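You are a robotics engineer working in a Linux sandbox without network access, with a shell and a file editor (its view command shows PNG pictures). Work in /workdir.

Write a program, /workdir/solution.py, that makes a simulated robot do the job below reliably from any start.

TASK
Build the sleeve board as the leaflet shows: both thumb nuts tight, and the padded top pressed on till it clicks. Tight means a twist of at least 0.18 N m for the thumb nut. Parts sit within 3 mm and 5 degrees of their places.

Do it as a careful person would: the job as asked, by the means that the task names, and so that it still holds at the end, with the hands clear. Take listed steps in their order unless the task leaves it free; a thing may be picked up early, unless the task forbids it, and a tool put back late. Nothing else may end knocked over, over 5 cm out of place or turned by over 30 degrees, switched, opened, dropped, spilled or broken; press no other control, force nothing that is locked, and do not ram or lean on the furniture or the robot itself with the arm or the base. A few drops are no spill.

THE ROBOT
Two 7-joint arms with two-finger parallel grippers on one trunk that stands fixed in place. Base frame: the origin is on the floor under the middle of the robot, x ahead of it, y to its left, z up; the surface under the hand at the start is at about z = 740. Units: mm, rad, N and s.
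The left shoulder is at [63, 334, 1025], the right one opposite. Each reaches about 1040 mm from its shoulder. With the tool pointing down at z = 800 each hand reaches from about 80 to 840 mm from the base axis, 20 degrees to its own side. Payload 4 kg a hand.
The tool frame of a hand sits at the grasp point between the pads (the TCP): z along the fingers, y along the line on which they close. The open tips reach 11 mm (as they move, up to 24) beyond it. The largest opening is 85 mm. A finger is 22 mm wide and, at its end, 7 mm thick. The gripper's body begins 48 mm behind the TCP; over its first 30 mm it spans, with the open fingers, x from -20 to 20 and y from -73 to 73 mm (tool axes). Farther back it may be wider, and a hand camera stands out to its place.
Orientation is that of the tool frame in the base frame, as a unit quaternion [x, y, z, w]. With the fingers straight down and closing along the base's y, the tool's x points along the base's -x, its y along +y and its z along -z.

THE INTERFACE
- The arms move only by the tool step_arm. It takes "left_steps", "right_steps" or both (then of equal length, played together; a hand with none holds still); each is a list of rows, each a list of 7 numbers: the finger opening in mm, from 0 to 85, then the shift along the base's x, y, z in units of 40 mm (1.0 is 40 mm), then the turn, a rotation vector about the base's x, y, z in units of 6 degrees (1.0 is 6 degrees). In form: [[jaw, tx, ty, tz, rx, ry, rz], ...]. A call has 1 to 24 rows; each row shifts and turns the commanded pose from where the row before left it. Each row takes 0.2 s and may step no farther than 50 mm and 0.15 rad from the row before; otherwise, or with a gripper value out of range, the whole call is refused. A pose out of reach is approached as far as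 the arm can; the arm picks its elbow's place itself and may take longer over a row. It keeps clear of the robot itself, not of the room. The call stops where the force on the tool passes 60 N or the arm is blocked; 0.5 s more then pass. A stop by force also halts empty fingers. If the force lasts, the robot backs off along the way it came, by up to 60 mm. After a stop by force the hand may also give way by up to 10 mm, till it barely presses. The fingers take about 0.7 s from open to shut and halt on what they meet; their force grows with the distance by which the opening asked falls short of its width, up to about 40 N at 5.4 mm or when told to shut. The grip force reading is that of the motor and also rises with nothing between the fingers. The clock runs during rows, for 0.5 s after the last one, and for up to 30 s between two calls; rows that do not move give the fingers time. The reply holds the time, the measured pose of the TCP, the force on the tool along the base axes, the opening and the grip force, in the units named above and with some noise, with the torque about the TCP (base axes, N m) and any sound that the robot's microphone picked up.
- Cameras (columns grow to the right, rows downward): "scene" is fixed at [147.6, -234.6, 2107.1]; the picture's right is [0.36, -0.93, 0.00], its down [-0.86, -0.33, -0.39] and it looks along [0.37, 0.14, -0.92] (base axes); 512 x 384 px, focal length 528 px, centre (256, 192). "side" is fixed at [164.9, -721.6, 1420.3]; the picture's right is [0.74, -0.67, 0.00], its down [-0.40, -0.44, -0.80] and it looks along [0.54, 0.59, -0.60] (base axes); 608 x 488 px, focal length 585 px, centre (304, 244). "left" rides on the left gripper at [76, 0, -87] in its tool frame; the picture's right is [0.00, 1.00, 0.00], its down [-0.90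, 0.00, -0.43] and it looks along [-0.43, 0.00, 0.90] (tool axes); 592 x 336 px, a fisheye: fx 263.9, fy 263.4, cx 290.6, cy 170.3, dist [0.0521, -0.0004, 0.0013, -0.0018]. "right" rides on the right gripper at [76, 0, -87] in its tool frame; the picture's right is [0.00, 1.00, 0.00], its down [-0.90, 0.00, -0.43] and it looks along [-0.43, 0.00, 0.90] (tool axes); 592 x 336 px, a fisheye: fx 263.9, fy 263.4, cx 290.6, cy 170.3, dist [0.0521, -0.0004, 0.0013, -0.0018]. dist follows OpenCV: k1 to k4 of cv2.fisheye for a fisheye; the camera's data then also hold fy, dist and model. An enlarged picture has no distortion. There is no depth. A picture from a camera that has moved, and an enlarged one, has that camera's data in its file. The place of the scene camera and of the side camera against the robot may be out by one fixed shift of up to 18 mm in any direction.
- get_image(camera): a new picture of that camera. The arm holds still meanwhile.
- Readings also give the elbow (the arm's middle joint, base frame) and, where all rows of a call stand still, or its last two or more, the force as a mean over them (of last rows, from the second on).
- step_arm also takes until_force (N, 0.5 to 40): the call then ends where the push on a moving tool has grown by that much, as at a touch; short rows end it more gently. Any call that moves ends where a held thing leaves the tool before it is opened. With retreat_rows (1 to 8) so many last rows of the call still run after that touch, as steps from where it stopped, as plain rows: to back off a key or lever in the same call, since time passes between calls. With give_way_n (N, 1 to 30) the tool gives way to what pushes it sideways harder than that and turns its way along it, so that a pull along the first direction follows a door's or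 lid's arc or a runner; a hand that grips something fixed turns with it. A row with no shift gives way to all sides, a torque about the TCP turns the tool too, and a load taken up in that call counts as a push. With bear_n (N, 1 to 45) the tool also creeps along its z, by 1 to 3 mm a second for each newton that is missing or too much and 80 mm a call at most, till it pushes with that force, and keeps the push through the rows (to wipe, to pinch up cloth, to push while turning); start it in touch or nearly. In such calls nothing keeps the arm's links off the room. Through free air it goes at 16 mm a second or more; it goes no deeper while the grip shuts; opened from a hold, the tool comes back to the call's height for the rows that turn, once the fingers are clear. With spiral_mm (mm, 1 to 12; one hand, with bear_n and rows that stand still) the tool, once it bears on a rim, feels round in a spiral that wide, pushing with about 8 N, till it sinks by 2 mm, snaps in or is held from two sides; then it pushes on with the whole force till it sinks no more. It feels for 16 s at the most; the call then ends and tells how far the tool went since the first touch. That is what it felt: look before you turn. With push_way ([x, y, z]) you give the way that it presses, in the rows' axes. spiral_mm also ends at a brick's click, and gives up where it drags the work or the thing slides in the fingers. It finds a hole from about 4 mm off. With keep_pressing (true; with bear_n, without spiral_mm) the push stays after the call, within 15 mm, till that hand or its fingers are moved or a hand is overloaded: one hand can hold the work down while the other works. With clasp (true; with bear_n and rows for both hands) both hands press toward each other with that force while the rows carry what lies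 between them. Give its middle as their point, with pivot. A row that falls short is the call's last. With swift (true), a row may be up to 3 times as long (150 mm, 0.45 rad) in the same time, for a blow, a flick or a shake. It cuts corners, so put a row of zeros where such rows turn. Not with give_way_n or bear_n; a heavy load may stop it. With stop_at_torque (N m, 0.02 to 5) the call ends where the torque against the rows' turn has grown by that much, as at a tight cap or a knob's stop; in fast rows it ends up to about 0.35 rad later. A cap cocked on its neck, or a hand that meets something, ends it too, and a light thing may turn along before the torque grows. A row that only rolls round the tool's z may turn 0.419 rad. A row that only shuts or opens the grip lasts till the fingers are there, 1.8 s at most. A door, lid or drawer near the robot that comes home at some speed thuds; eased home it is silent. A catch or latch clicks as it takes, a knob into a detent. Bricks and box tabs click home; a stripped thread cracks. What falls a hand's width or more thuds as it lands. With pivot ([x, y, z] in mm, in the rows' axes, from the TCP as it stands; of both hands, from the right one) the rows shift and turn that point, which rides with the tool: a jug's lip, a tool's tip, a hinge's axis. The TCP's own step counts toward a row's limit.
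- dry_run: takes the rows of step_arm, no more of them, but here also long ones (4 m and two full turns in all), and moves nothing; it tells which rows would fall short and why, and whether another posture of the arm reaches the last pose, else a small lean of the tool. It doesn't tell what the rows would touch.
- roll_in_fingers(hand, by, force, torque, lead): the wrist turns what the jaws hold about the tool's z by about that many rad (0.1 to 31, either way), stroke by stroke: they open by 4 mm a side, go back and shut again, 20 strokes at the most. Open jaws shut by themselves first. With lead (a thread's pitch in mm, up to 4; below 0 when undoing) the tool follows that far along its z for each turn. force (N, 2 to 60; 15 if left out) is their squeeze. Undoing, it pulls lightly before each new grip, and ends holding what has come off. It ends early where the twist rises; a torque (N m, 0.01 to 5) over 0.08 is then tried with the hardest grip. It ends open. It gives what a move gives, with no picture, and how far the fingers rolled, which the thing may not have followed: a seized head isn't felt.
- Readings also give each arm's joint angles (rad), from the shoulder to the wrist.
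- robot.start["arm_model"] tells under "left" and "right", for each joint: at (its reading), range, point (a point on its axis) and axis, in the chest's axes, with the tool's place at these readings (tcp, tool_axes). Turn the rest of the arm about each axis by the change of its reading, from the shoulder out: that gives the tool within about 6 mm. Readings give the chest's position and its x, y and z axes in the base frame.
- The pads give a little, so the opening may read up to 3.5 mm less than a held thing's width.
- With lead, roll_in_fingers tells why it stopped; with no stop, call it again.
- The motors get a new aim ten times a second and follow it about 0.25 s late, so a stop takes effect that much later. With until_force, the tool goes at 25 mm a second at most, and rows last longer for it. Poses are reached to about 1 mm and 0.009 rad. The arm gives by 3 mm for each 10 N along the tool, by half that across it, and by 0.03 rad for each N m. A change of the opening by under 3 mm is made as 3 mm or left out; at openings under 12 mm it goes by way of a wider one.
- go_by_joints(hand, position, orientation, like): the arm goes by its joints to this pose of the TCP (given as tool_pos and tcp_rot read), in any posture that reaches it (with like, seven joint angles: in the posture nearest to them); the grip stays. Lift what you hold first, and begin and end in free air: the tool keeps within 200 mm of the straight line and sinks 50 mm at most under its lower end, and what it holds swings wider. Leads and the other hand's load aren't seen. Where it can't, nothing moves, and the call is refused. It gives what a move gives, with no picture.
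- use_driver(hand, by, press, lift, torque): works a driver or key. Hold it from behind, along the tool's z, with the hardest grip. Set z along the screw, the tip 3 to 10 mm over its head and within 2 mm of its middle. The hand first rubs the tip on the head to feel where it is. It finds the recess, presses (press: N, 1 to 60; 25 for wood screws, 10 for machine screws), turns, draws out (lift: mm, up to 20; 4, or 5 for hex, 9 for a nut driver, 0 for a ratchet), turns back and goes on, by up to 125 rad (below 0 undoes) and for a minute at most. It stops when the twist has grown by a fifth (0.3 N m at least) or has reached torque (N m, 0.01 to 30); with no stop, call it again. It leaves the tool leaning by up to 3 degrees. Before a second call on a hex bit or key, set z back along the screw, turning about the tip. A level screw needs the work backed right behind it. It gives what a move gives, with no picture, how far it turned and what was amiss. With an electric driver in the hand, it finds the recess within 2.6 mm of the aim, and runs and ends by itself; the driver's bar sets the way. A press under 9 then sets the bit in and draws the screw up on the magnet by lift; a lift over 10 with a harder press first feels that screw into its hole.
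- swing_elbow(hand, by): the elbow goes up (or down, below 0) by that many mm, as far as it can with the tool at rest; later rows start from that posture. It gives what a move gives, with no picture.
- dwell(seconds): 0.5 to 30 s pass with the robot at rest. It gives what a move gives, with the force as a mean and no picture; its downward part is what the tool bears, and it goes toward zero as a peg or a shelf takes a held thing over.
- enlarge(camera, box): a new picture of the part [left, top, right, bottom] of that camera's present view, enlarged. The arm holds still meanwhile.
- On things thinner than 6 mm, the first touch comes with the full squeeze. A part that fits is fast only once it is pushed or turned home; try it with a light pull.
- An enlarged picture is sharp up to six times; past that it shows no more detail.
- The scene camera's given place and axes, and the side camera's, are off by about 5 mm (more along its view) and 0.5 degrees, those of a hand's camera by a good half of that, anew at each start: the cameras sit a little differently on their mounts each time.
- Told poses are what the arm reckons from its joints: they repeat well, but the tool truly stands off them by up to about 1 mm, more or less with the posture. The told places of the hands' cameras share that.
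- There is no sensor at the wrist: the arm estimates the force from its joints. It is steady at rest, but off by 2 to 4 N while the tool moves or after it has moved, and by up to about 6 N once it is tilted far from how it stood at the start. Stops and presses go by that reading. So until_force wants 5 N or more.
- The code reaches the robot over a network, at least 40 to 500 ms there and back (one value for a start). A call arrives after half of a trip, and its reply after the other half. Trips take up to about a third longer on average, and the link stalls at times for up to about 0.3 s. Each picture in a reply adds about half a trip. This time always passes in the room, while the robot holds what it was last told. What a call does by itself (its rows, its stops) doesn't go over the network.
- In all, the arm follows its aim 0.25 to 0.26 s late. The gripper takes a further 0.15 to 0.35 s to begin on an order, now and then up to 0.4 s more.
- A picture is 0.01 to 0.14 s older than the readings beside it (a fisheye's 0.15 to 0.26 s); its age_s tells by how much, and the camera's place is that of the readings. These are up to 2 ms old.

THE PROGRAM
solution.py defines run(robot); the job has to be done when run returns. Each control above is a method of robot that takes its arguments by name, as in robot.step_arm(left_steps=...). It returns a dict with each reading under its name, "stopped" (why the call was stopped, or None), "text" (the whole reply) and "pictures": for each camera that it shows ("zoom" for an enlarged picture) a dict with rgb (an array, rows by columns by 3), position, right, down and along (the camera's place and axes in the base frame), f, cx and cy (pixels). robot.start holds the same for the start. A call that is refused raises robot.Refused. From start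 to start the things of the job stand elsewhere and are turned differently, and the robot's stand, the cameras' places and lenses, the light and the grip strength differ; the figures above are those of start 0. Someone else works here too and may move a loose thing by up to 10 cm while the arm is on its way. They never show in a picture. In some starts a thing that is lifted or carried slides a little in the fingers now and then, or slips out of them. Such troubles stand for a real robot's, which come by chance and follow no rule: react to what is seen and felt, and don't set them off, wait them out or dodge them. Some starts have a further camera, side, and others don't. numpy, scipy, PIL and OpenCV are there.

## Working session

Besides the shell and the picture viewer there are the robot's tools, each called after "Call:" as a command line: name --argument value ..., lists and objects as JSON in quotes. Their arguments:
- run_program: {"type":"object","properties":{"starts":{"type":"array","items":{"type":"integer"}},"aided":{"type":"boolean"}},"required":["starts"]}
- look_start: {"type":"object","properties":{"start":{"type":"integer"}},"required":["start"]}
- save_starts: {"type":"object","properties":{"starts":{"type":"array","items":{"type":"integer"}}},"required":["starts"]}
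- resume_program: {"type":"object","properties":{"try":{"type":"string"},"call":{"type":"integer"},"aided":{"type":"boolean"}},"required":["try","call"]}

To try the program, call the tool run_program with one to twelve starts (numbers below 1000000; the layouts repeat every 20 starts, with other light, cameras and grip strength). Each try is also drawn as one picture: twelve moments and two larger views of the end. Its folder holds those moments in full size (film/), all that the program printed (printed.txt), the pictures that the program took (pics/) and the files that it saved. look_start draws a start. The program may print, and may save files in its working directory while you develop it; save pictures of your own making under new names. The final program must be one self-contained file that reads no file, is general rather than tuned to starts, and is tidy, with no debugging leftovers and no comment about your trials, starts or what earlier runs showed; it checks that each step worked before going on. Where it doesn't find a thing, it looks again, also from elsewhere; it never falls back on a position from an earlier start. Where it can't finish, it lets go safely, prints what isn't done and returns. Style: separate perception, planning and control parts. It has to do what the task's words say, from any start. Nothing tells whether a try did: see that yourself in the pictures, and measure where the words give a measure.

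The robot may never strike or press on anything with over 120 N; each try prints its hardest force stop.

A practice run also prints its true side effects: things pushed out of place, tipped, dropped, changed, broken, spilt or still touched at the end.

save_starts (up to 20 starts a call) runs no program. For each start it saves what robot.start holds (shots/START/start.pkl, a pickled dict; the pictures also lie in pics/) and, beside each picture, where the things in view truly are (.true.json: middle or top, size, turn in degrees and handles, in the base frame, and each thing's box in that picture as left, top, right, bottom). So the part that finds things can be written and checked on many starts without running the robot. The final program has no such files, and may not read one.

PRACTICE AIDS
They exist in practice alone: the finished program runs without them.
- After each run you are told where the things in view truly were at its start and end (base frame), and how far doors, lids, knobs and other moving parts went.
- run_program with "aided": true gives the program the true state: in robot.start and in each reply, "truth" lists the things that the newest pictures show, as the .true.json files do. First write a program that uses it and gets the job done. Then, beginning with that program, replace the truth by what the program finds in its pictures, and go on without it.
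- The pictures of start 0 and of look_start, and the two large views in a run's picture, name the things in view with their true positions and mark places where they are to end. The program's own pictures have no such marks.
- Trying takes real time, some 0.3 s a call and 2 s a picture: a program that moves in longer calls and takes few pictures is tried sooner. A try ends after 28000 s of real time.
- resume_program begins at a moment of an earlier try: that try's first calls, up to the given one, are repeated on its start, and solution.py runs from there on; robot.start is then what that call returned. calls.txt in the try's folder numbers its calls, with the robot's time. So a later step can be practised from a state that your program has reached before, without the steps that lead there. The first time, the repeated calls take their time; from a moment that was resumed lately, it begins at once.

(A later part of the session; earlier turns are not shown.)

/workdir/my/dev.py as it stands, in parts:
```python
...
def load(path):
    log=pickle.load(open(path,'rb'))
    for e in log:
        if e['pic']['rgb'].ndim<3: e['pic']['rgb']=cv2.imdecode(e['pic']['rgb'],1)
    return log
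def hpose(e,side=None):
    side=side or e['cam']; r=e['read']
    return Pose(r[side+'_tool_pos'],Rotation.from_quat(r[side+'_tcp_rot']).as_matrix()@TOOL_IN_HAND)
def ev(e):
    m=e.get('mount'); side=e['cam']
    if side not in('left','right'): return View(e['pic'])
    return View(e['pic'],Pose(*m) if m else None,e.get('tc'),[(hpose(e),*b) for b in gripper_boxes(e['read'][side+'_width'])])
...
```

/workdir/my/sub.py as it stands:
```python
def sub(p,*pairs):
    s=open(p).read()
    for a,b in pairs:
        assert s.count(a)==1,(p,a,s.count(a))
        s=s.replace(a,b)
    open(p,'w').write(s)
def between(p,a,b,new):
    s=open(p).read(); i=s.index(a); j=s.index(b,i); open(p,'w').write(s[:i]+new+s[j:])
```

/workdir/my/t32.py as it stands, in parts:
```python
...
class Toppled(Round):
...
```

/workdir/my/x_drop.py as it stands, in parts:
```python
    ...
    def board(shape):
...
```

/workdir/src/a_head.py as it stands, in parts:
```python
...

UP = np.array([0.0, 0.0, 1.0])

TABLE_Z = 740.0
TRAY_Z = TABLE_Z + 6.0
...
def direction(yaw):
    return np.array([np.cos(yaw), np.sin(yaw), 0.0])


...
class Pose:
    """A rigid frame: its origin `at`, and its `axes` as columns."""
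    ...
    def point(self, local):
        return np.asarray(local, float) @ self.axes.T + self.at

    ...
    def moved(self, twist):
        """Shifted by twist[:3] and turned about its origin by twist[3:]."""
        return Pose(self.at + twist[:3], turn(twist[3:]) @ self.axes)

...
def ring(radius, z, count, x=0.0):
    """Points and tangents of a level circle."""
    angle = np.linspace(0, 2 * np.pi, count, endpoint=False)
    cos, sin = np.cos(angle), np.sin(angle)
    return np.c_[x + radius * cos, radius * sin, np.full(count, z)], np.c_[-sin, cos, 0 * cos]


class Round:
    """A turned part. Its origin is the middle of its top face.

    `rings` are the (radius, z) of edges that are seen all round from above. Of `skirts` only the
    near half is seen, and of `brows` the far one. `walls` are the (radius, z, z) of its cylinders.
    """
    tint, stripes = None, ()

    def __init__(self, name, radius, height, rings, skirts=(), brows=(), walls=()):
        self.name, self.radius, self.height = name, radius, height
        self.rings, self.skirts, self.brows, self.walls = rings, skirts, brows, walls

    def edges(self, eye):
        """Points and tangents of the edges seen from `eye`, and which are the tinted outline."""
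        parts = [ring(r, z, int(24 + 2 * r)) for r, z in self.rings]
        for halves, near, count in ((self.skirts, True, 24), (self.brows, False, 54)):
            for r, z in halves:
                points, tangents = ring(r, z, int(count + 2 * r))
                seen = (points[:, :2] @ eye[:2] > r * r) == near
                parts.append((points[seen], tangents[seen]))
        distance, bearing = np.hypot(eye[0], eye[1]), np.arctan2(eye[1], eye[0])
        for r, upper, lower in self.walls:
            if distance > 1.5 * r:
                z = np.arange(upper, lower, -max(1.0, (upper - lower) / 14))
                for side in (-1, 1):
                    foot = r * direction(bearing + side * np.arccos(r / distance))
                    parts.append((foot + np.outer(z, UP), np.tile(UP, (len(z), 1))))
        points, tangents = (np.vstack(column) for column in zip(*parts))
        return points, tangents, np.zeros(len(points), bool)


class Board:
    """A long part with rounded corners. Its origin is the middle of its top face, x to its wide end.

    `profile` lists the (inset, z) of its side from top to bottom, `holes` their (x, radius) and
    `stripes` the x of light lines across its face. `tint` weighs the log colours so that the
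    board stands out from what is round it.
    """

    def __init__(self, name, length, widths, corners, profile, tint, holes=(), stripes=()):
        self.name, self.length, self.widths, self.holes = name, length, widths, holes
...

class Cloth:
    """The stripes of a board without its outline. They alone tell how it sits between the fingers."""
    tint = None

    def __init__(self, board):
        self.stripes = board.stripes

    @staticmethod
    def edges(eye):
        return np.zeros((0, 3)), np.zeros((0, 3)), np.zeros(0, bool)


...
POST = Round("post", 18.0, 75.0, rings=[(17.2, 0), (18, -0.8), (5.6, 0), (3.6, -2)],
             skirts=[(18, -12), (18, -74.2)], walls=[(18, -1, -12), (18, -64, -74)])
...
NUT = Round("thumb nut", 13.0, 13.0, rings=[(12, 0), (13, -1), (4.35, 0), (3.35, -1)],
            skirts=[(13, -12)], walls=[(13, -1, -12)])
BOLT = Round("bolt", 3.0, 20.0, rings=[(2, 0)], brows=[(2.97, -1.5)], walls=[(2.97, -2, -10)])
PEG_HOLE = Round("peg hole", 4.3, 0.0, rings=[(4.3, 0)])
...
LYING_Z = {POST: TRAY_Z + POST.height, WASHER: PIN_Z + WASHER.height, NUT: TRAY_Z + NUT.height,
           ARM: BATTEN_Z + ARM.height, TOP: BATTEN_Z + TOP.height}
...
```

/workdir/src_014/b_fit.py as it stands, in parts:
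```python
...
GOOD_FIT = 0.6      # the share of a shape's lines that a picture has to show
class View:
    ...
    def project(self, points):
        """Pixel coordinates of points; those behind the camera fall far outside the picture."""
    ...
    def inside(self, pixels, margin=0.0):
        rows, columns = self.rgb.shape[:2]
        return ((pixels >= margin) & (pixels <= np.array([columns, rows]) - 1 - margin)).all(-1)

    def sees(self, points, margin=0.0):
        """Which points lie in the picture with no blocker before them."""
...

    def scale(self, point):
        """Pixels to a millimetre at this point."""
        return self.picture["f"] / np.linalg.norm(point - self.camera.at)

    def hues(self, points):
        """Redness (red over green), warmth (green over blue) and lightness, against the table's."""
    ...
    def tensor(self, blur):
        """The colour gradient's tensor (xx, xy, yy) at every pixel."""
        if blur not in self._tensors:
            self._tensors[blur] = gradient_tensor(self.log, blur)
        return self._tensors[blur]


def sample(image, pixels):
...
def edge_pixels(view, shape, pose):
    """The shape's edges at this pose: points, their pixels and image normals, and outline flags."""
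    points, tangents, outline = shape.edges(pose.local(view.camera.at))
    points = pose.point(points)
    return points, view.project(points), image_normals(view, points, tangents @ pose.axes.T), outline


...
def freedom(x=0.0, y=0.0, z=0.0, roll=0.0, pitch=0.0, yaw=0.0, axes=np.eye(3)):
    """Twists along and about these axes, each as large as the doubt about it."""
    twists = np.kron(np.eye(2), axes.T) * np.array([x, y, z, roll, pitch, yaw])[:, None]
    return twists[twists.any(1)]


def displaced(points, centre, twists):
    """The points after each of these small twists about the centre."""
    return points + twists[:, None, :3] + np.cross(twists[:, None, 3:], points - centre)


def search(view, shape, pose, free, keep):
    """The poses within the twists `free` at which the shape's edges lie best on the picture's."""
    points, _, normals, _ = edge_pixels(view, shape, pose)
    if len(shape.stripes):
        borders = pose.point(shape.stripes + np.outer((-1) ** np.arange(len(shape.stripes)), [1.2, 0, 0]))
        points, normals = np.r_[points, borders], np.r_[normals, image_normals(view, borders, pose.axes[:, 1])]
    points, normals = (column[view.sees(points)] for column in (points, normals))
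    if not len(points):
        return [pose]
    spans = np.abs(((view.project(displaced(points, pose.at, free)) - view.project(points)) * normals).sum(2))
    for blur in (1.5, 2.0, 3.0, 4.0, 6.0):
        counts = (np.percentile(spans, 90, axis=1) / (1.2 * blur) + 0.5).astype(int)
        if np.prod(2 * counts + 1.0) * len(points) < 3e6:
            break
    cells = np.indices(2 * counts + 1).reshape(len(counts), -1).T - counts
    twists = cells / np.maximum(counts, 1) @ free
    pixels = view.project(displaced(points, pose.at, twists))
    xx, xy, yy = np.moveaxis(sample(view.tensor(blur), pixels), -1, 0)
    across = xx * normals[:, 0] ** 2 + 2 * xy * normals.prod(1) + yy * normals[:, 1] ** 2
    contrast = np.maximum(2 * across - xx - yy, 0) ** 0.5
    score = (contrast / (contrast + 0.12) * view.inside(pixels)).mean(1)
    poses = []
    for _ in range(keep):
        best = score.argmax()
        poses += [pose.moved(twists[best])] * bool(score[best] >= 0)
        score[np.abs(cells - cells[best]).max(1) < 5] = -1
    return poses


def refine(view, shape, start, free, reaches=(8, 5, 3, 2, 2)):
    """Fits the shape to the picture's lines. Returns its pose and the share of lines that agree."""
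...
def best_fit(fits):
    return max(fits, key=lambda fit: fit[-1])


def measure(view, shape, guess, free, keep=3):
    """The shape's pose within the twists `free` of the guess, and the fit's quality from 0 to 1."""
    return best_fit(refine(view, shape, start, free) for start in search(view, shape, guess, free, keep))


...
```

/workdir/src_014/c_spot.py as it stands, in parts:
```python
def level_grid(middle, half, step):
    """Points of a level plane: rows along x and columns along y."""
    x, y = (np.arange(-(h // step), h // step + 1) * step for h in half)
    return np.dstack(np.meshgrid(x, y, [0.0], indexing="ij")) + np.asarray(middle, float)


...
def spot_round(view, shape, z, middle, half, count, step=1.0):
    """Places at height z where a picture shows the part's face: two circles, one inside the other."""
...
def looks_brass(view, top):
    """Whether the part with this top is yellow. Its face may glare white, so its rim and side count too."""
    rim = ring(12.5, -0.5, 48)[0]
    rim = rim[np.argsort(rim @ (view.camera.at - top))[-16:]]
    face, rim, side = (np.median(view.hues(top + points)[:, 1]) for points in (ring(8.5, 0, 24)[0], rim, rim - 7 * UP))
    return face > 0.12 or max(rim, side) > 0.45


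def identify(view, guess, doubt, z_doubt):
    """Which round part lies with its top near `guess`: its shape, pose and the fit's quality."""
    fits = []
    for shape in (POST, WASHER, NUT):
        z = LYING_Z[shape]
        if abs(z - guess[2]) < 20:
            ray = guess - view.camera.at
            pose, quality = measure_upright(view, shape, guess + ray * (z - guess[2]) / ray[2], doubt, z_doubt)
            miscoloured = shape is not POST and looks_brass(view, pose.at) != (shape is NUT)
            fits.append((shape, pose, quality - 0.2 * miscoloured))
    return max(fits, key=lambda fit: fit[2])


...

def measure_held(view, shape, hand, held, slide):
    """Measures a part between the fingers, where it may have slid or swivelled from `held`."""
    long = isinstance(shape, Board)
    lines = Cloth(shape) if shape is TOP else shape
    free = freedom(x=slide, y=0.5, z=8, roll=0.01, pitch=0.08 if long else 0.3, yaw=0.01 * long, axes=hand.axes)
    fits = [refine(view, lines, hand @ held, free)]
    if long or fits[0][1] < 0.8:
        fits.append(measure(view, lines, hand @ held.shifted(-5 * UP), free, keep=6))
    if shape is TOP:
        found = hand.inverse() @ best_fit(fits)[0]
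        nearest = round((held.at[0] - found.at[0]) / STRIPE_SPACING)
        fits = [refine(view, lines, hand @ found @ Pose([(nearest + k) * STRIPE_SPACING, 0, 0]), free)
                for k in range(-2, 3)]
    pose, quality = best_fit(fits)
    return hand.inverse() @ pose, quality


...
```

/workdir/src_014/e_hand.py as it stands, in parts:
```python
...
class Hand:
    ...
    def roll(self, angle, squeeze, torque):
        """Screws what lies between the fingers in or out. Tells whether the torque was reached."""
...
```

View /workdir/my/a.png

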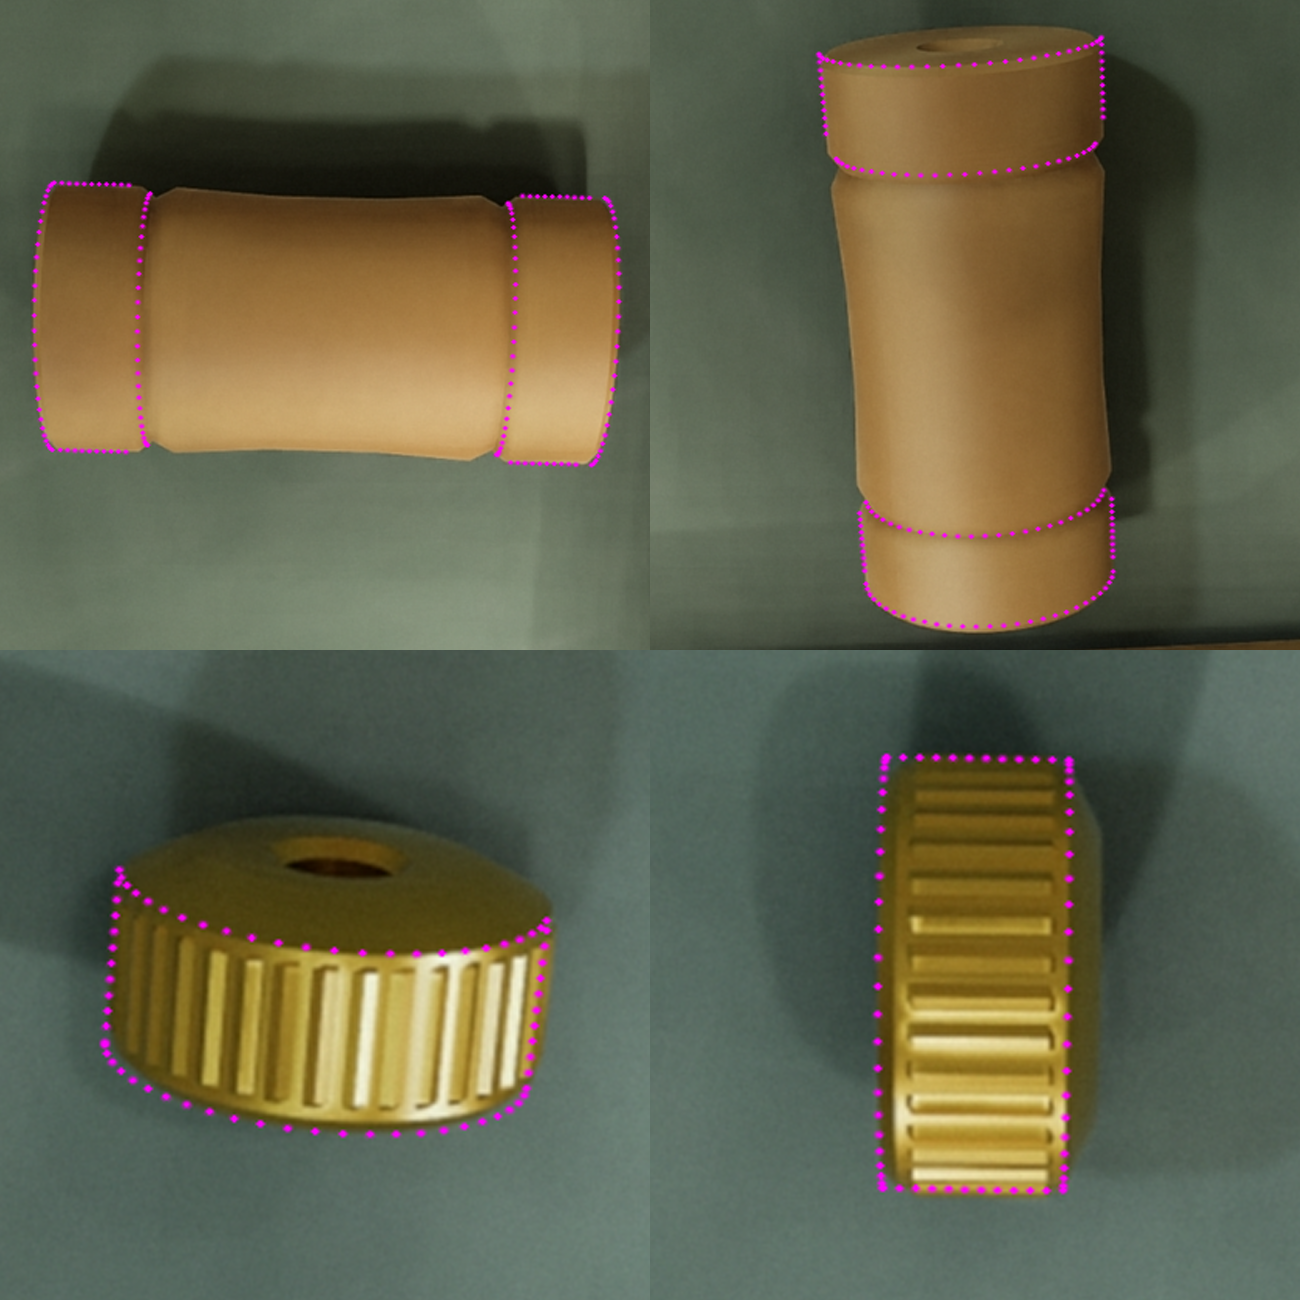

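```bash
cd /workdir && cat my/t24.py; cat > my/ed.py <<'EOF'
exec(open('my/sub.py').read())
sub('src/a_head.py',
('''    near half is seen, and of `brows` the far one. `walls` are the (radius, z, z) of its cylinders.
    """
    tint, stripes = None, ()

    def __init__(self, name, radius, height, rings, skirts=(), brows=(), walls=()):
        self.name, self.radius, self.height = name, radius, height
        self.rings, self.skirts, self.brows, self.walls = rings, skirts, brows, walls
''','''    near half is seen, and of `brows` the far one. `walls` are the (radius, z, z) of its cylinders.
    `underside` gives the rings that it shows when it lies upside down, if these are others.
    """

    def __init__(self, name, radius, height, rings, skirts=(), brows=(), walls=(), underside=None):
        self.name, self.radius, self.height = name, radius, height
        self.rings, self.skirts, self.brows, self.walls = rings, skirts, brows, walls
        if underside:
            self.other_looks = (Round(name, radius, height, underside, skirts, brows, walls),)
'''),
('class Round:\n','''class Shape:
    """Something whose lines can be looked for in a picture."""
    tint, stripes, other_looks = None, (), ()

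    def edges(self, eye):
        """Points and tangents of the edges seen from `eye`, and which are the tinted outline."""
        return np.zeros((0, 3)), np.zeros((0, 3)), np.zeros(0, bool)


class Round(Shape):
'''),
('''        """Points and tangents of the edges seen from `eye`, and which are the tinted outline."""
        parts = [ring''','''        parts = [ring'''),
('''        """Points and tangents of the edges seen from `eye`, and which are the tinted outline."""
        outward''','''        outward'''),
('class Board:\n','''class Toppled(Shape):
    """A turned part that lies on its side. Its origin is its middle, and x runs along its axis.

    `flank` gives distances from the middle and the part's radii there.
    """

    def __init__(self, upright, flank):
        self.name, self.radius, self.height = upright.name, upright.radius, upright.radius
        self.length, self.flank = upright.height, flank

    def edges(self, eye):
        half, bearing = self.length / 2 - 0.5, np.arctan2(eye[2], eye[1])
        span = np.arccos(min(self.radius / np.hypot(eye[1], eye[2]), 1.0))
        run, parts = np.linspace(-1, 1, 24), []
        for side in (-1, 1):
            outward = np.roll(direction(bearing + side * span), 1)
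            flank = np.outer(np.interp(abs(half * run), *self.flank), outward)
            parts.append((flank + np.outer(half * run, AHEAD), np.tile(AHEAD, (len(run), 1))))
            angle = bearing + np.pi * (side * eye[0] > half) + span * run
            rim = (self.radius - 0.5) * np.c_[0 * run, np.cos(angle), np.sin(angle)]
            parts.append((rim + side * half * AHEAD, np.cross(AHEAD, rim)))
        points, tangents = (np.vstack(column) for column in zip(*parts))
        return points, tangents, np.zeros(len(points), bool)


class Board(Shape):
'''),
('UP = np.array([0.0, 0.0, 1.0])\n','AHEAD = np.array([1.0, 0.0, 0.0])\nUP = np.array([0.0, 0.0, 1.0])\n'),
('''            skirts=[(13, -12)], walls=[(13, -1, -12)])
''','''            skirts=[(13, -12)], walls=[(13, -1, -12)], underside=[(12.8, -1), (4.35, 0), (3.35, -1)])
TOPPLED = {POST: Toppled(POST, ([0, 8, 20, 23.5, 26], [16.9, 17.0, 17.8, 16.6, 18.0])),
           NUT: Toppled(NUT, ([0], [12.9]))}
'''))
between('src/a_head.py','class Cloth','WOODEN','''class Cloth(Shape):
    """The stripes of a board without its outline. They alone tell how it sits between the fingers."""

    def __init__(self, board):
        self.stripes = board.stripes


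''')
sub('src/b_fit.py',
('''    pixels = view.project(displaced(points, pose.at, twists))
    xx, xy, yy = np.moveaxis(sample(view.tensor(blur), pixels), -1, 0)
    across = xx * normals[:, 0] ** 2 + 2 * xy * normals.prod(1) + yy * normals[:, 1] ** 2
    contrast = np.maximum(2 * across - xx - yy, 0) ** 0.5
    score = (contrast / (contrast + 0.12) * view.inside(pixels)).mean(1)
''','''    score = edge_evidence(view, view.project(displaced(points, pose.at, twists)), normals, blur).mean(1)
'''),
('def search(','''def edge_evidence(view, pixels, normals, blur):
    """From 0 to 1: how clearly the picture has edges with these normals at these pixels."""
    xx, xy, yy = np.moveaxis(sample(view.tensor(blur), pixels), -1, 0)
    across = xx * normals[:, 0] ** 2 + 2 * xy * normals.prod(1) + yy * normals[:, 1] ** 2
    contrast = np.maximum(2 * across - xx - yy, 0) ** 0.5
    return contrast / (contrast + 0.12) * view.inside(pixels)


def search('''),
('''    return best_fit(refine(view, shape, start, free) for start in search(view, shape, guess, free, keep))
''','''    return best_fit(refine(view, look, start, free) for look in (shape, *shape.other_looks)
                    for start in search(view, look, guess, free, keep))
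'''),
('''    def scale(self, point):''','''    def sight_line(self, point):
        """The shift that raises a point by a millimetre and leaves its place in the picture."""
        return (point - self.camera.at) / (point - self.camera.at)[2]

    def scale(self, point):'''))
between('src/c_spot.py','def identify','def measure_held','''def measure_loose_round(view, shape, guess, doubt):
    """Measures a round part that shows near `guess`, but may lie higher, lower or aslant."""
    toppled = isinstance(shape, Toppled)
    rise = np.r_[view.sight_line(guess.at), 0, 0, 0]
    free = freedom(x=doubt, y=doubt, yaw=0.12 * toppled, axes=guess.axes)
    level = measure(view, shape, guess, np.vstack([free, 16 * rise]))
    if level[1] > 0.85:
        return level
    free = freedom(x=3, y=3, roll=0.15 * (not toppled), pitch=0.15, yaw=0.05 * toppled, axes=guess.axes)
    bearings = level[0].yaw + np.pi / 2 + np.linspace(0, 2 * np.pi, 2 if toppled else 8, endpoint=False)
    tilted = (level[0].moved(np.r_[0, 0, 0, 0.35 * direction(bearing)]) for bearing in bearings)
    pose, quality = best_fit(measure(view, shape, start, np.vstack([free, 10 * rise]), 1) for start in tilted)
    return (pose, quality) if quality > level[1] + 0.08 else level


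def identify(view, shape, guess, doubt):
    """Measures what was taken for this shape. Returns the shape that it has, its pose and the fit's quality."""
    fits = []
    for kind in (WASHER, NUT) if shape in (WASHER, NUT) else (shape,):
        pose, quality = measure_loose_round(view, kind, guess, doubt)
        if isinstance(kind, Toppled):
            miscoloured = np.median(view.hues(pose.point(ring(4.0, 0, 24)[0]))[:, 1]) < 0.12
        else:
            miscoloured = kind is not POST and looks_brass(view, pose.at) != (kind is NUT)
        fits.append((kind, pose, quality - 0.3 * miscoloured))
    return best_fit(fits)


def spot_upright_parts(view, heights, middle, half):
    """The (shape, pose) of the parts that a picture shows in this area, with their tops near these heights."""
    found = []
    for shape in (POST, WASHER, NUT):
        for score, guess in spot_round(view, shape, heights[shape], middle, half, 5):
            if score > 0.2 and all(np.linalg.norm(guess - pose.at) > 15 for _, pose in found):
                kind, pose, quality = identify(view, shape, Pose(guess), 3.0)
                if quality > GOOD_FIT:
                    found.append((kind, pose))
    return found


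def spot_toppled_parts(view, shape, middle, half):
    """The (shape, pose) of such parts that a picture shows in this area."""
    tile, guesses = level_grid([0, 0, 0], (40, 40), 2.0).reshape(-1, 3), []
    for place in level_grid([middle[0], middle[1], TRAY_Z + shape.radius], half + 40, 80.0).reshape(-1, 3):
        shifts, fits = view.project(place + tile) - view.project(place), []
        for yaw in np.radians(np.arange(0, 180, 6)):
            _, pixels, normals, _ = edge_pixels(view, shape, Pose.level(place, yaw))
            sides = edge_evidence(view, pixels + shifts[:, None], normals, 2.0).reshape(len(tile), 4, -1)
            score = sides.mean(2).prod(1) ** 0.25 * view.sees(place + tile)
            fits.append((Pose.level(place + tile[score.argmax()], yaw), score.max()))
        guesses.append(best_fit(fits))
    guesses.sort(key=lambda guess: -guess[1])
    fits = [identify(view, shape, guess, 4.0) + (s,) for guess, s in guesses[:4]]
    return fits


''')
EOF
python3 my/ed.py; cat > my/t33.py <<'EOF'
exec(open('my/dev.py').read())
import re
KIND={'wooden post':POST,'washer':WASHER,'thumb nut':NUT}
def landed(r):
    o=[]
    for l in open(r+'/trace.txt'):
        m=re.match(r'landed (wooden post|washer|thumb nut) (\[.*\]) (\S+) (\S+)',l)
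        if m and eval(m[2])[2]>700: o.append((KIND[m[1]],np.array(eval(m[2])),float(m[3]),float(m[4])))
    return o
def centre(k,p): return p.at if isinstance(k,Toppled) else p.point(-k.height/2*UP)
if __name__=='__main__':
  rng=np.random.default_rng(0)
  for r in sorted(glob.glob('runs/015*')):
    L=[e for e in load(r+'/log.pkl') if e['tag']=='' and e['cam']=='left']
    for i,(sh,c,yaw,tilt) in enumerate(landed(r)):
        s=f"{r[-4:]} #{L[2*i]['n']} {sh.name[:6]:6} z{c[2]:.0f} tilt{tilt:4.0f}"
        for e in L[2*i:2*i+2]:
            v=ev(e); t0=time.time()
            if 50<tilt<130: k=TOPPLED[sh]; g=c; z=TRAY_Z+k.radius; y=np.radians(yaw+90+rng.uniform(-4,4))
            else: k=sh; g=c+sh.height/2*UP; z=LYING_Z[sh]; y=0
            g=g+v.sight_line(g)*(z-g[2])+np.r_[rng.uniform(-5,5,2),0]
            k2,p,q=identify(v,k,Pose.level(g,y),9.0)
            s+=f" | {'' if k2 is k else 'WRONG'} {np.round(centre(k2,p)-c,1)} t{np.degrees(p.tilt):.0f}@{np.degrees(np.arctan2(p.axes[1,2],p.axes[0,2])):.0f} q{q:.2f} {time.time()-t0:.0f}s"
        print(s)
EOF
python3 my/t33.py
```

```text
exec(open('my/dev.py').read())
fmt=lambda p:f'{np.round(p.at,1)} y{np.degrees(p.yaw):.1f} t{np.degrees(p.tilt):.1f}'
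for run in sorted(glob.glob('runs/009*'))[::1]:
    L=load(run+'/log.pkl'); seen=set(); o=[]
    for i,e in enumerate(L):
        t=e['tag']; fish=e['pic'].get('model')=='fisheye'
        if e['cam']=='scene' or fish: continue
        v=ev(e); t0=time.time()
        if t.startswith('look_for') and t not in seen:
            f=spot_small_parts(v,np.r_[640,350,746.],np.array([230.,200])); print(run[-2:],'small',[(s.name[0],round(float(p[2]-LYING_Z[s]),1)) for s,p in f],round(time.time()-t0,1)); seen.add(t)
            parts=f
        elif t.startswith('fetch_round') and hpose(e).at[2]>860:
            h=hpose(e); s,p=min(parts,key=lambda x:np.linalg.norm(v.project(x[1])-np.array(v.rgb.shape[1::-1])/2))
            k,a,q=identify(v,p,9.,10.); k1,a1,q1=identify(v,p,9.,1.)
            o.append(f'{s.name[0]}{k.name[0]} dz{a.at[2]-LYING_Z[k]:.1f} q{q:.2f}/{q1:.2f}')
        elif t=='fit_board' and e['mount'] and t not in seen:
            seen.add(t); g,sc=spot_board(v,BASE,BASE_Z); t0=time.time(); s=seat_on(Pose(*e["base"]),ARM); a,q=measure_mounted_arm(v,s,g)
            print(run[-2:],e['n'],'seated: rough',s.local(g.at)[:2].round(),round(np.degrees(wrap(2*(g.yaw-s.yaw))/2)),'->',s.local(a.at).round(1),round(q,2),round(time.time()-t0,1))
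    print('  ',o)
2000 #84 washer z752 tilt  23 |  [0.4 0.6 0.3] t23@93 q0.86 5s |  [ 0.2  0.7 -0.9] t20@90 q0.95 5s
2000 #90 post   z777 tilt  90 |  [ 2.  -0.3  1.5] t0@0 q0.71 1s |  [1.6 1.2 1.4] t0@0 q0.74 1s
2000 #96 washer z741 tilt   0 |  [ 0.9 -0.2  0.6] t0@0 q0.91 2s |  [ 0.4 -0.   0.2] t0@0 q0.91 3s
2000 #102 thumb  z766 tilt   0 |  [0.8 0.3 0.4] t0@0 q0.86 2s |  [1.4 1.6 3.7] t0@0 q0.90 2s
2000 #108 thumb  z752 tilt   0 |  [0.6 0.5 0.5] t0@0 q0.94 2s |  [0.3 0.9 0.4] t0@0 q0.91 3s
2006 #87 post   z758 tilt  90 |  [ 0.6 -0.9  2.7] t0@0 q0.80 1s |  [0.2 0.2 2.1] t0@0 q0.90 0s
2006 #93 washer z747 tilt 180 |  [ 0.3 -0.5  0.5] t0@0 q0.97 3s |  [ 0.2 -0.8 -0. ] t0@0 q0.95 3s
2006 #99 post   z758 tilt  89 |  [1.  0.9 2. ] t0@0 q0.91 0s |  [-0.1  0.9  2.5] t0@0 q0.86 0s
2006 #105 washer z755 tilt   0 |  [-0.3  0.2  0.4] t0@0 q0.91 3s |  [-0.3 -0.   0.1] t0@0 q0.88 3s
2006 #111 thumb  z752 tilt   0 |  [ 0.8 -0.9  3.9] t0@0 q0.94 2s |  [-0.2 -0.8  0.1] t0@0 q0.90 2s
2006 #117 thumb  z767 tilt 180 |  [-0.1 -0.4 -0.3] t0@0 q0.81 4s |  [ 0.1 -0.3 -0.3] t0@0 q0.78 4s
2009 #84 post   z797 tilt   0 |  [ 0.3 -0.1  0.5] t0@0 q0.79 2s |  [ 0.1 -0.   0.6] t0@0 q0.71 1s
2009 #90 washer z755 tilt   0 |  [ 0.1 -0.3  0.6] t0@0 q0.89 3s |  [-0.1 -0.5  0.1] t0@0 q0.92 3s
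2009 #96 post   z778 tilt  90 |  [ 0.1 -0.  -2.7] t0@0 q0.62 1s |  [0.3 0.5 1.3] t0@0 q0.82 1s
2009 #102 washer z755 tilt   0 |  [-0.3  0.   0.6] t0@0 q0.92 3s |  [-0.3 -0.4  0.4] t0@0 q0.89 3s
2009 #108 thumb  z766 tilt   0 |  [-0.1 -0.   0.8] t0@0 q0.90 2s |  [-0.1  1.1  3.7] t0@0 q0.91 2s
2009 #114 thumb  z752 tilt   0 |  [ 0.2 -0.2  0.8] t0@0 q0.91 2s |  [ 0.2 -0.7  0.6] t0@0 q0.92 2s
2012 #91 post   z758 tilt  90 |  [ 0.2 -0.1  1.8] t0@0 q0.84 1s |  [0.1 0.6 1.4] t0@0 q0.91 0s
2012 #97 washer z755 tilt   0 |  [-0.2  0.   0. ] t0@0 q0.93 3s |  [-0.1 -0.3 -0.6] t0@0 q0.93 3s
2012 #103 post   z758 tilt  90 |  [ 0.5 -0.4  1.9] t0@0 q0.79 1s |  [0.  0.3 1. ] t0@0 q0.85 0s
2012 #109 washer z752 tilt  26 |  [-0.7  0.6 -1.9] t21@-2 q0.99 5s |  [-0.5  0.2 -0.6] t26@-5 q0.85 5s
2012 #115 thumb  z746 tilt   0 |  [-0.7  0.2  0.1] t0@0 q0.92 2s |  [-0.2  0.9  3.8] t0@0 q0.92 2s
2012 #121 thumb  z746 tilt   0 |  [-0.9  0.4 -0.2] t0@0 q0.91 3s |  [-0.9  0.6  0.1] t0@0 q0.90 2s
2015 #83 post   z758 tilt  90 |  [1.4 0.5 2.6] t1@-152 q0.94 1s |  [0.8 1.4 2.2] t1@158 q0.93 1s
2015 #89 washer z755 tilt   0 |  [0.7 1.8 1.6] t0@0 q0.89 3s |  [-0.2  1.3  0.7] t0@0 q0.93 3s
2015 #95 post   z778 tilt  90 |  [1.2 0.4 2.8] t0@0 q0.81 1s |  [0.6 1.7 1.5] t0@0 q0.74 1s
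2015 #101 washer z761 tilt   0 |  [0.  0.2 0.7] t0@0 q0.95 3s |  [-0.5  0.6  0.5] t0@0 q0.90 3s
2015 #107 thumb  z752 tilt   0 |  [0.9 0.6 1.2] t0@0 q0.92 2s |  [0.5 0.4 1. ] t0@0 q0.94 2s
2015 #113 thumb  z752 tilt   0 |  [0.2 0.2 1.6] t0@0 q0.93 2s |  [-0.5  0.6  1.1] t0@0 q0.93 2s
2018 #91 post   z767 tilt  74 |  [ 0.6 -0.1  1.9] t17@-106 q0.85 1s |  [ -4.4  -8.8 -21.7] t0@0 q0.44 0s
2018 #97 washer z752 tilt 156 |  [0.1 0.1 1.1] t24@-66 q0.85 4s |  [0.1 0.5 1.1] t24@-65 q0.93 5s
2018 #103 washer z761 tilt 180 |  [-0.  -0.   0.5] t0@0 q0.89 3s |  [-0.3  0.1  0.5] t0@0 q0.91 3s
2018 #109 thumb  z766 tilt   0 |  [ 0.7 -0.2  0.9] t0@0 q0.87 2s |  [1.3 1.1 3.4] t0@0 q0.89 2s
2018 #115 thumb  z752 tilt  90 |  [-1.1  2.8 -7.5] t0@0 q0.66 0s |  [1.  1.4 5.8] t0@0 q0.62 0s
2019 #97 post   z763 tilt  90 |  [ 2.5 -0.4  4.3] t0@0 q0.82 1s |  [1.5 0.2 2.7] t0@0 q0.85 0s
2019 #103 washer z752 tilt  27 |  [ 1.1 -0.9  1.9] t27@105 q0.90 4s |  [ 0.8 -0.6  1.7] t26@107 q0.94 4s
2019 #109 post   z769 tilt 109 |  [ -5.6   2.8 -12.8] t0@0 q0.28 0s |  [-0.5 -0.7 -3.7] t14@-88 q0.53 0s
2019 #115 washer z761 tilt   0 |  [ 0.2 -1.8  1.8] t0@0 q0.88 2s |  [ 0.5 -1.3  1.9] t0@0 q0.95 3s
2019 #121 thumb  z746 tilt   0 |  [ 0.8 -1.5  1.8] t0@0 q0.94 2s |  [ 1.  -0.1  4.5] t0@0 q0.90 2s
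2019 #127 thumb  z747 tilt 180 |  [ 0.8 -1.5  0.9] t0@0 q0.83 3s |  [ 0.8 -0.9  0.1] t0@0 q0.78 4s
```

```bash
cd /workdir && cat > my/ed.py <<'EOF'
exec(open('my/sub.py').read())
sub('src/b_fit.py',
('''    return best_fit(refine(view, look, start, free) for look in (shape, *shape.other_looks)
                    for start in search(view, look, guess, free, keep))
''','''    fit = best_fit(refine(view, shape, start, free) for start in search(view, shape, guess, free, keep))
    if shape.upside_down and fit[1] < 0.72:
        return best_fit([fit, measure(view, shape.upside_down, guess, free, keep)])
    return fit
'''))
sub('src/a_head.py',('tint, stripes, other_looks = None, (), ()','tint, stripes, upside_down = None, (), None'),
('self.other_looks = (Round(name, radius, height, underside, skirts, brows, walls),)','self.upside_down = Round(name, radius, height, underside, skirts, brows, walls)'))
between('src/c_spot.py','def measure_loose_round','def identify','''def measure_loose_round(view, shape, guess, doubt):
    """Measures a round part that shows near `guess`, but may lie higher, lower or aslant."""
    def fit(start, slide, rise, tilt, keep):
        free = freedom(x=slide, y=slide, roll=tilt * (not toppled), pitch=tilt, yaw=0.12 * toppled, axes=guess.axes)
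        return measure(view, shape, start, np.vstack([free, np.r_[rise * view.sight_line(guess.at), 0, 0, 0]]), keep)

    toppled = isinstance(shape, Toppled)
    level = fit(guess, doubt, 16.0, 0.0, 3)
    if level[1] > 0.8:
        return level
    start, slide, count = (guess, doubt, 2) if toppled else (level[0], 3.0, 8)
    hinges = [direction(guess.yaw + np.pi / 2 + 2 * np.pi * k / count) for k in range(count)]
    aslant = best_fit(fit(start.moved(np.r_[0, 0, 0, 0.35 * hinge]), slide, 10.0, 0.15, 1) for hinge in hinges)
    return aslant if aslant[1] > level[1] + 0.08 else level


''')
EOF
python3 my/ed.py; cat > my/t34.py <<'EOF'
__name__='x'; exec(open('my/t33.py').read())
for r in sorted(glob.glob('runs/015*'))[int(sys.argv[1])::2]:
    log=load(r+'/log.pkl'); L=[log[i-1] for i,e in enumerate(log) if e['tag']=='' and e['cam']=='left' and log[i-1]['tag'].startswith('look_for')]
    P=landed(r)
    def match(k,p):
        c=centre(k,p); d=[np.linalg.norm(c-x[1]) if x[0].name==k.name else 999 for x in P]; j=int(np.argmin(d))
        return (f'{j}:{d[j]:.0f}' if d[j]<30 else f'FALSE{k.name[0]}{c.round()}')
    print(r,[(i,x[0].name[0],int(x[3])) for i,x in enumerate(P)])
    for i,(e,(sh,c,yaw,tilt)) in enumerate(zip(L,P)):
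        v=ev(e); mid=hpose(e).point([40,0,0]); half=np.array([230.,200]); t0=time.time()
        f=spot_upright_parts(v,LYING_Z,mid,half); t1=time.time()
        s=f" {i} #{e['n']} vis{[j for j,x in enumerate(P) if v.sees(x[1],15) and (np.abs(x[1]-mid)[:2]<half).all()]} up {sorted(match(*x) for x in f)} {t1-t0:.0f}s"
        for k in TOPPLED.values():
            s+=f" {k.name[0]}: "+' '.join(f'{match(k,p)[:6]}q{q:.2f}s{sc:.2f}' for k,p,q,sc in spot_toppled_parts(v,k,mid,half) if q>0.5 or 'F' not in match(k,p))
        print(s.replace("'",""),f'{time.time()-t1:.0f}s',flush=True)
EOF
(OMP_NUM_THREADS=1 timeout 560 python3 my/t34.py 0 > my/o0.txt 2>&1 & OMP_NUM_THREADS=1 timeout 560 python3 my/t34.py 1 > my/o1.txt 2>&1; wait); cat my/o0.txt my/o1.txt
```

```text
runs/015_start2000 [(0, 'w', 23), (1, 'p', 90), (2, 'w', 0), (3, 't', 0), (4, 't', 0)]
 0 #82 vis[0, 2, 4] up [0:3, 2:3, 2:4, 4:12, FALSEp[454. -34. 662.], FALSEp[718. 196. 606.]] 2s p: FALSEpq0.67s0.51 FALSEpq0.51s0.43 t: FALSEtq0.56s0.82 4:17q0.88s0.78 3:25q0.81s0.77 4:25q0.91s0.76 24s
 1 #88 vis[1, 2, 3] up [2:2, 3:24] 1s p: FALSEpq0.79s0.55 1:9q0.69s0.48 FALSEpq0.72s0.48 t: FALSEtq0.95s0.72 FALSEtq0.84s0.64 25s
 2 #94 vis[1, 2, 3, 4] up [2:1, 2:1, 3:23, 4:20, 4:20, FALSEp[438.  16. 703.]] 2s p: 1:23q0.85s0.58 FALSEpq0.50s0.56 FALSEpq0.78s0.48 t: FALSEtq0.54s0.70 3:14q0.83s0.70 4:20q0.99s0.68 FALSEtq0.61s0.61 25s
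 3 #100 vis[1, 2, 3] up [2:3, FALSEp[442.  14. 593.], FALSEw[465.  39. 777.], FALSEw[466.  39. 778.]] 2s p: FALSEpq0.68s0.50 t: 3:24q1.00s0.76 FALSEtq0.66s0.57 24s
 4 #106 vis[0, 1, 2, 3, 4] up [0:18, 0:19, 2:2, 2:3, 3:15, 4:22, 4:22, FALSEp[450.   1. 677.]] 2s p: 1:10q0.72s0.57 FALSEpq0.68s0.55 t: 3:4q0.86s0.71 FALSEtq0.57s0.68 4:19q1.00s0.64 24s
runs/015_start2006 [(0, 'p', 90), (1, 'w', 180), (2, 'p', 89), (3, 'w', 0), (4, 't', 0), (5, 't', 180)]
 0 #85 vis[0, 5] up [4:20, 4:20, 5:7, FALSEp[522. -96. 655.]] 1s p: 0:2q1.00s0.78 0:2q1.00s0.75 FALSEpq0.64s0.57 t: 4:22q0.92s0.81 FALSEtq0.63s0.80 FALSEtq0.71s0.70 4:29q0.88s0.70 24s
 1 #91 vis[1, 3, 4] up [1:1, 3:1, 4:10, FALSEp[706. 233. 608.]] 2s p: FALSEpq0.57s0.56 FALSEpq0.65s0.50 FALSEpq0.53s0.48 t: FALSEtq0.54s0.84 4:10q0.86s0.82 FALSEtq0.66s0.75 25s
 2 #97 vis[2] up [] 0s p: 2:1q1.00s0.64 t: FALSEtq0.52s0.71 FALSEtq0.56s0.71 FALSEtq0.60s0.64 FALSEtq0.51s0.64 23s
 3 #103 vis[1, 3, 4] up [1:2, 3:2, 4:12, FALSEp[746. 242. 621.]] 2s p: FALSEpq0.66s0.52 FALSEpq0.55s0.44 t: FALSEtq0.55s0.82 4:28q0.91s0.82 26s
 4 #109 vis[1, 3, 4] up [1:2, 3:2, 4:10, FALSEp[706. 235. 607.], FALSEt[803. 524. 722.]] 3s p: FALSEpq0.55s0.55 FALSEpq0.58s0.55 FALSEpq0.83s0.47 t: FALSEtq0.52s0.85 4:17q0.84s0.82 FALSEtq0.60s0.75 24s
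 5 #115 vis[0, 5] up [5:2, 5:2, FALSEp[561. -89. 617.]] 1s p: 0:5q0.97s0.58 t: 5:6q0.80s0.66 FALSEtq0.96s0.54 25s
runs/015_start2012 [(0, 'p', 90), (1, 'w', 0), (2, 'p', 90), (3, 'w', 26), (4, 't', 0), (5, 't', 0)]
 0 #89 vis[0, 4, 5] up [4:17, 4:18, 5:21, 5:21, FALSEp[588. -32. 627.], FALSEw[831.  89. 759.]] 2s p: 0:13q0.91s0.75 FALSEpq0.68s0.67 0:13q0.90s0.62 t: FALSEtq0.82s0.84 FALSEtq0.59s0.80 4:29q0.82s0.78 26s
 1 #95 vis[1, 3] up [1:2, 3:11, 3:12, FALSEp[503.  99. 656.], FALSEp[581. 318. 672.]] 2s p: FALSEpq0.59s0.49 FALSEpq0.76s0.48 t: FALSEtq0.60s0.84 5:25q0.95s0.82 FALSEtq0.72s0.64 27s
 2 #101 vis[2] up [] 1s p: 2:1q1.00s0.70 t: 5:23q0.82s0.59 FALSEtq0.54s0.56 FALSEtq0.52s0.51 26s
 3 #107 vis[1, 3, 5] up [1:2, 3:15, 3:16, 5:2, FALSEp[502.  94. 636.], FALSEt[674. 497. 743.]] 2s p: FALSEpq0.76s0.57 FALSEpq0.68s0.49 2:14q0.62s0.46 FALSEpq0.54s0.45 t: FALSEtq0.96s0.81 FALSEtq0.53s0.80 FALSEtq0.75s0.74 27s
 4 #113 vis[0, 4, 5] up [4:20, 4:20, 5:22, 5:22, FALSEp[594. -21. 634.]] 1s p: FALSEpq0.62s0.69 0:9q1.00s0.59 FALSEpq0.72s0.55 FALSEpq0.92s0.55 t: FALSEtq0.54s0.82 5:28q0.89s0.80 4:20q1.00s0.79 26s
 5 #119 vis[1, 2, 3, 5] up [1:4, 3:16, 3:17, 4:3, 5:14, 5:15, FALSEp[519. 127. 661.], FALSEp[555. 321. 688.], FALSEp[608. -33. 653.]] 2s p: 2:2q0.99s0.71 FALSEpq0.64s0.66 FALSEpq0.71s0.46 t: 4:16q0.98s0.81 FALSEtq1.00s0.81 5:28q0.90s0.79 4:14q0.80s0.76 26s
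runs/015_start2018 [(0, 'p', 74), (1, 'w', 156), (2, 'w', 180), (3, 't', 0), (4, 't', 90)]
 0 #89 vis[0, 1] up [1:12, 1:13, FALSEt[647. 254. 741.], FALSEt[871. 182. 753.], FALSEw[863. 273. 735.], FALSEw[864. 273. 733.], FALSEw[868. 156. 755.]] 4s p: 0:8q0.99s0.78 0:8q0.99s0.74 FALSEpq0.61s0.51 t: FALSEtq0.61s0.77 FALSEtq0.60s0.69 FALSEtq0.70s0.68 25s
 1 #95 vis[0, 1] up [1:16, 1:17, FALSEp[652. 257. 756.], FALSEt[654. 251. 753.]] 2s p: 0:5q0.97s0.69 FALSEpq0.68s0.60 FALSEpq0.68s0.51 t: FALSEtq0.69s0.73 FALSEtq0.74s0.65 FALSEtq0.65s0.61 FALSEtq0.96s0.60 24s
 2 #101 vis[0, 2, 3, 4] up [2:7, 3:21, 4:14, FALSEp[571.  31. 649.]] 1s p: 0:8q0.88s0.68 FALSEpq0.61s0.56 t: FALSEtq0.65s0.74 3:4q0.97s0.64 4:25q0.69s0.60 23s
 3 #107 vis[0, 2, 3] up [2:8, 3:26, FALSEp[549.  40. 646.]] 1s p: 0:12q0.82s0.61 FALSEpq0.70s0.53 0:12q0.82s0.48 FALSEpq0.76s0.46 t: FALSEtq0.57s0.82 4:6q0.98s0.71 FALSEtq0.60s0.71 FALSEtq0.65s0.70 24s
runs/015_start2003 []
runs/015_start2009 [(0, 'p', 0), (1, 'w', 0), (2, 'p', 90), (3, 'w', 0), (4, 't', 0), (5, 't', 0)]
 0 #82 vis[0, 2, 4] up [0:11, FALSEw[594. 162. 780.], FALSEw[594. 162. 780.]] 1s p: FALSEpq0.72s0.62 2:1q0.89s0.62 FALSEpq0.57s0.55 t: FALSEtq0.54s0.70 4:20q1.00s0.70 FALSEtq0.82s0.68 24s
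 1 #88 vis[1, 3, 5] up [1:2, 3:4, 5:12, FALSEp[598. 352. 663.], FALSEp[723. 289. 621.]] 1s p: FALSEpq0.71s0.64 FALSEpq0.67s0.48 FALSEpq0.75s0.45 FALSEpq0.61s0.42 t: FALSEtq0.61s0.81 5:29q0.88s0.79 FALSEtq0.63s0.75 FALSEtq0.75s0.64 26s
 2 #94 vis[0, 2, 4] up [0:1, 4:20] 1s p: 2:4q0.90s0.53 2:19q0.70s0.52 FALSEpq0.68s0.51 t: 4:21q0.69s0.65 FALSEtq0.55s0.60 25s
 3 #100 vis[1, 3, 4, 5] up [1:3, 3:4, 4:8, 5:15, 5:15, FALSEp[586. 182. 748.], FALSEt[699. 527. 753.]] 2s p: FALSEpq0.66s0.57 FALSEpq0.64s0.55 FALSEpq0.57s0.55 t: FALSEtq0.75s0.83 FALSEtq0.55s0.83 FALSEtq0.57s0.81 5:21q0.91s0.80 24s
 4 #106 vis[0, 1, 2, 3, 4, 5] up [0:5, 1:3, 3:3, 5:18, 5:18, FALSEp[586. 151. 733.], FALSEp[629. 141. 800.], FALSEt[607. 105. 776.], FALSEt[607. 105. 777.]] 4s p: FALSEpq0.77s0.67 2:6q0.85s0.58 FALSEpq0.60s0.57 t: FALSEtq0.50s0.83 FALSEtq0.64s0.83 FALSEtq0.90s0.79 4:25q0.94s0.74 24s
 5 #112 vis[1, 3, 5] up [1:3, 3:1, 5:17, 5:17, FALSEp[576. 153. 741.], FALSEt[575. 553. 718.], FALSEt[576. 553. 717.], FALSEt[742. 547. 764.], FALSEt[756. 552. 734.]] 3s p: FALSEpq0.66s0.61 FALSEpq0.59s0.51 FALSEpq0.51s0.49 FALSEpq0.62s0.48 t: FALSEtq0.53s0.81 5:18q0.94s0.79 FALSEtq0.60s0.79 FALSEtq0.73s0.71 24s
runs/015_start2015 [(0, 'p', 90), (1, 'w', 0), (2, 'p', 90), (3, 'w', 0), (4, 't', 0), (5, 't', 0)]
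 0 #81 vis[0, 1, 2, 3, 4, 5] up [1:5, 3:3, 4:12, 5:12, FALSEp[655. 318. 669.], FALSEp[711. 219. 656.]] 3s p: 0:3q0.98s0.63 2:23q0.84s0.59 FALSEpq0.71s0.58 FALSEpq0.61s0.55 t: FALSEtq0.51s0.84 5:12q0.96s0.77 FALSEtq0.53s0.76 FALSEtq0.53s0.70 25s
 1 #87 vis[1, 4, 5] up [1:2, 4:8, 5:16, 5:16, FALSEp[673. 226. 699.]] 2s p: FALSEpq0.71s0.47 0:24q0.92s0.44 FALSEpq0.68s0.44 FALSEpq0.59s0.42 t: FALSEtq0.64s0.82 4:19q0.93s0.80 FALSEtq0.56s0.80 FALSEtq0.72s0.68 25s
 2 #93 vis[0, 2, 3, 4, 5] up [3:3, 4:19, 4:19, 5:15, 5:15, FALSEp[687.  98. 781.]] 2s p: 0:14q0.89s0.65 2:15q0.90s0.65 0:15q0.89s0.61 0:13q0.83s0.60 t: 5:17q0.99s0.73 FALSEtq0.82s0.66 24s
 3 #99 vis[0, 1, 2, 3, 4, 5] up [1:4, 4:13, 5:22, 5:22, FALSEp[682.  80. 717.]] 2s p: 0:2q0.98s0.65 FALSEpq0.78s0.55 FALSEpq0.89s0.53 FALSEpq0.72s0.51 t: FALSEtq0.73s0.82 FALSEtq0.87s0.76 FALSEtq0.63s0.73 FALSEtq0.57s0.71 23s
 4 #105 vis[1, 4, 5] up [1:3, 4:13, 5:14, FALSEp[687. 123. 781.], FALSEt[745. 492. 768.], FALSEt[868. 454. 703.]] 2s p: 0:12q0.88s0.67 FALSEpq0.59s0.59 0:2q0.95s0.59 FALSEpq0.71s0.56 t: 4:25q0.86s0.82 FALSEtq0.56s0.80 FALSEtq0.61s0.74 FALSEtq0.50s0.68 25s
 5 #111 vis[0, 1, 2, 3, 4, 5] up [1:5, 4:11, 5:20, 5:20, FALSEp[682.  78. 713.]] 2s p: 0:3q0.96s0.67 FALSEpq0.89s0.58 FALSEpq0.83s0.55 FALSEpq0.60s0.52 t: FALSEtq0.66s0.73 FALSEtq0.56s0.71 FALSEtq0.92s0.69 26s
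runs/015_start2019 [(0, 'p', 90), (1, 'w', 27), (2, 'p', 109), (3, 'w', 0), (4, 't', 0), (5, 't', 180)]
 0 #95 vis[0, 1] up [1:8, FALSEp[580.  82. 641.]] 2s p: 0:4q0.97s0.70 FALSEpq0.66s0.57 FALSEpq0.72s0.57 FALSEpq0.51s0.41 t: FALSEtq0.63s0.83 FALSEtq0.64s0.83 FALSEtq0.88s0.78 FALSEtq0.70s0.69 25s
 1 #101 vis[0, 1, 4] up [1:4, 4:3, FALSEp[562.  95. 644.]] 2s p: 0:4q0.96s0.78 0:22q0.82s0.49 FALSEpq0.55s0.49 t: FALSEtq0.50s0.84 FALSEtq0.91s0.80 FALSEtq0.56s0.68 FALSEtq0.62s0.65 25s
 2 #107 vis[2, 3, 4, 5] up [3:2, 4:16, 4:16, 5:4] 1s p: 2:1q0.97s0.72 2:2q0.98s0.55 FALSEpq0.57s0.47 t: FALSEtq0.67s0.79 5:5q1.00s0.69 4:15q1.00s0.65 FALSEtq0.82s0.57 26s
 3 #113 vis[2, 3, 4, 5] up [3:3, 4:16, 4:17, 5:4] 1s p: 2:10q0.83s0.65 t: FALSEtq0.67s0.80 4:11q0.95s0.75 5:5q0.92s0.69 4:11q0.92s0.63 26s
 4 #119 vis[2, 3, 4, 5] up [3:9, 4:19, 4:19, 5:3] 2s p: 2:2q0.98s0.68 2:2q0.98s0.63 0:7q1.00s0.51 0:8q0.74s0.49 t: 5:4q0.84s0.78 FALSEtq0.57s0.76 4:13q0.98s0.75 26s
 5 #125 vis[2, 3, 4, 5] up [3:5, 4:10, 4:10, 5:3] 2s p: 2:8q0.86s0.75 2:8q0.83s0.72 t: 5:8q1.00s0.69 4:2q0.96s0.58 26s
```

```bash
cd /workdir && cat > my/t35.py <<'EOF'
__name__='x'; exec(open('my/t33.py').read())
H={'post':[],'nutside':[],'nutlying':[],'pin':[]}
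for r in sorted(glob.glob('runs/015*')):
    log=load(r+'/log.pkl'); i0=[i for i,e in enumerate(log) if e['tag']=='' and e['cam']=='left']
    if not i0: continue
    for e in log[i0[0]-1:i0[-1]+1]:
        v=ev(e)
        for sh,c,yaw,tilt in landed(r):
            if not v.sees(c,15): continue
            if 50<tilt<130: H['post' if sh is POST else 'nutlying'].append(np.median(v.hues(c+ring(4,0,24)[0]),0))
            elif sh is NUT:
                d=v.camera.at-c; 
                if np.hypot(*d[:2])/d[2]>0.28: H['nutside'].append(np.median(v.hues(c+13*direction(np.arctan2(d[1],d[0]))+ring(0.7,0,24)[0]),0))
for k,h in H.items():
    if h: print(k,len(h)); print(np.percentile(h,[0,5,50,95,100],axis=0).T)
EOF
python3 my/t35.py
```

```text
post 60
[[ 0.223  0.228  0.271  0.377  0.401]
 [ 0.126  0.137  0.202  0.356  0.386]
 [-0.327 -0.186  0.211  0.37   0.458]]
nutside 71
[[ 0.072  0.124  0.261  0.615  0.665]
 [-0.041  0.085  0.518  1.111  1.229]
 [-1.193 -1.066 -0.734 -0.333  0.219]]
nutlying 5
[[ 0.272  0.273  0.284  0.351  0.366]
 [ 0.398  0.416  0.559  0.908  0.919]
 [-0.579 -0.521 -0.057  0.11   0.113]]
```

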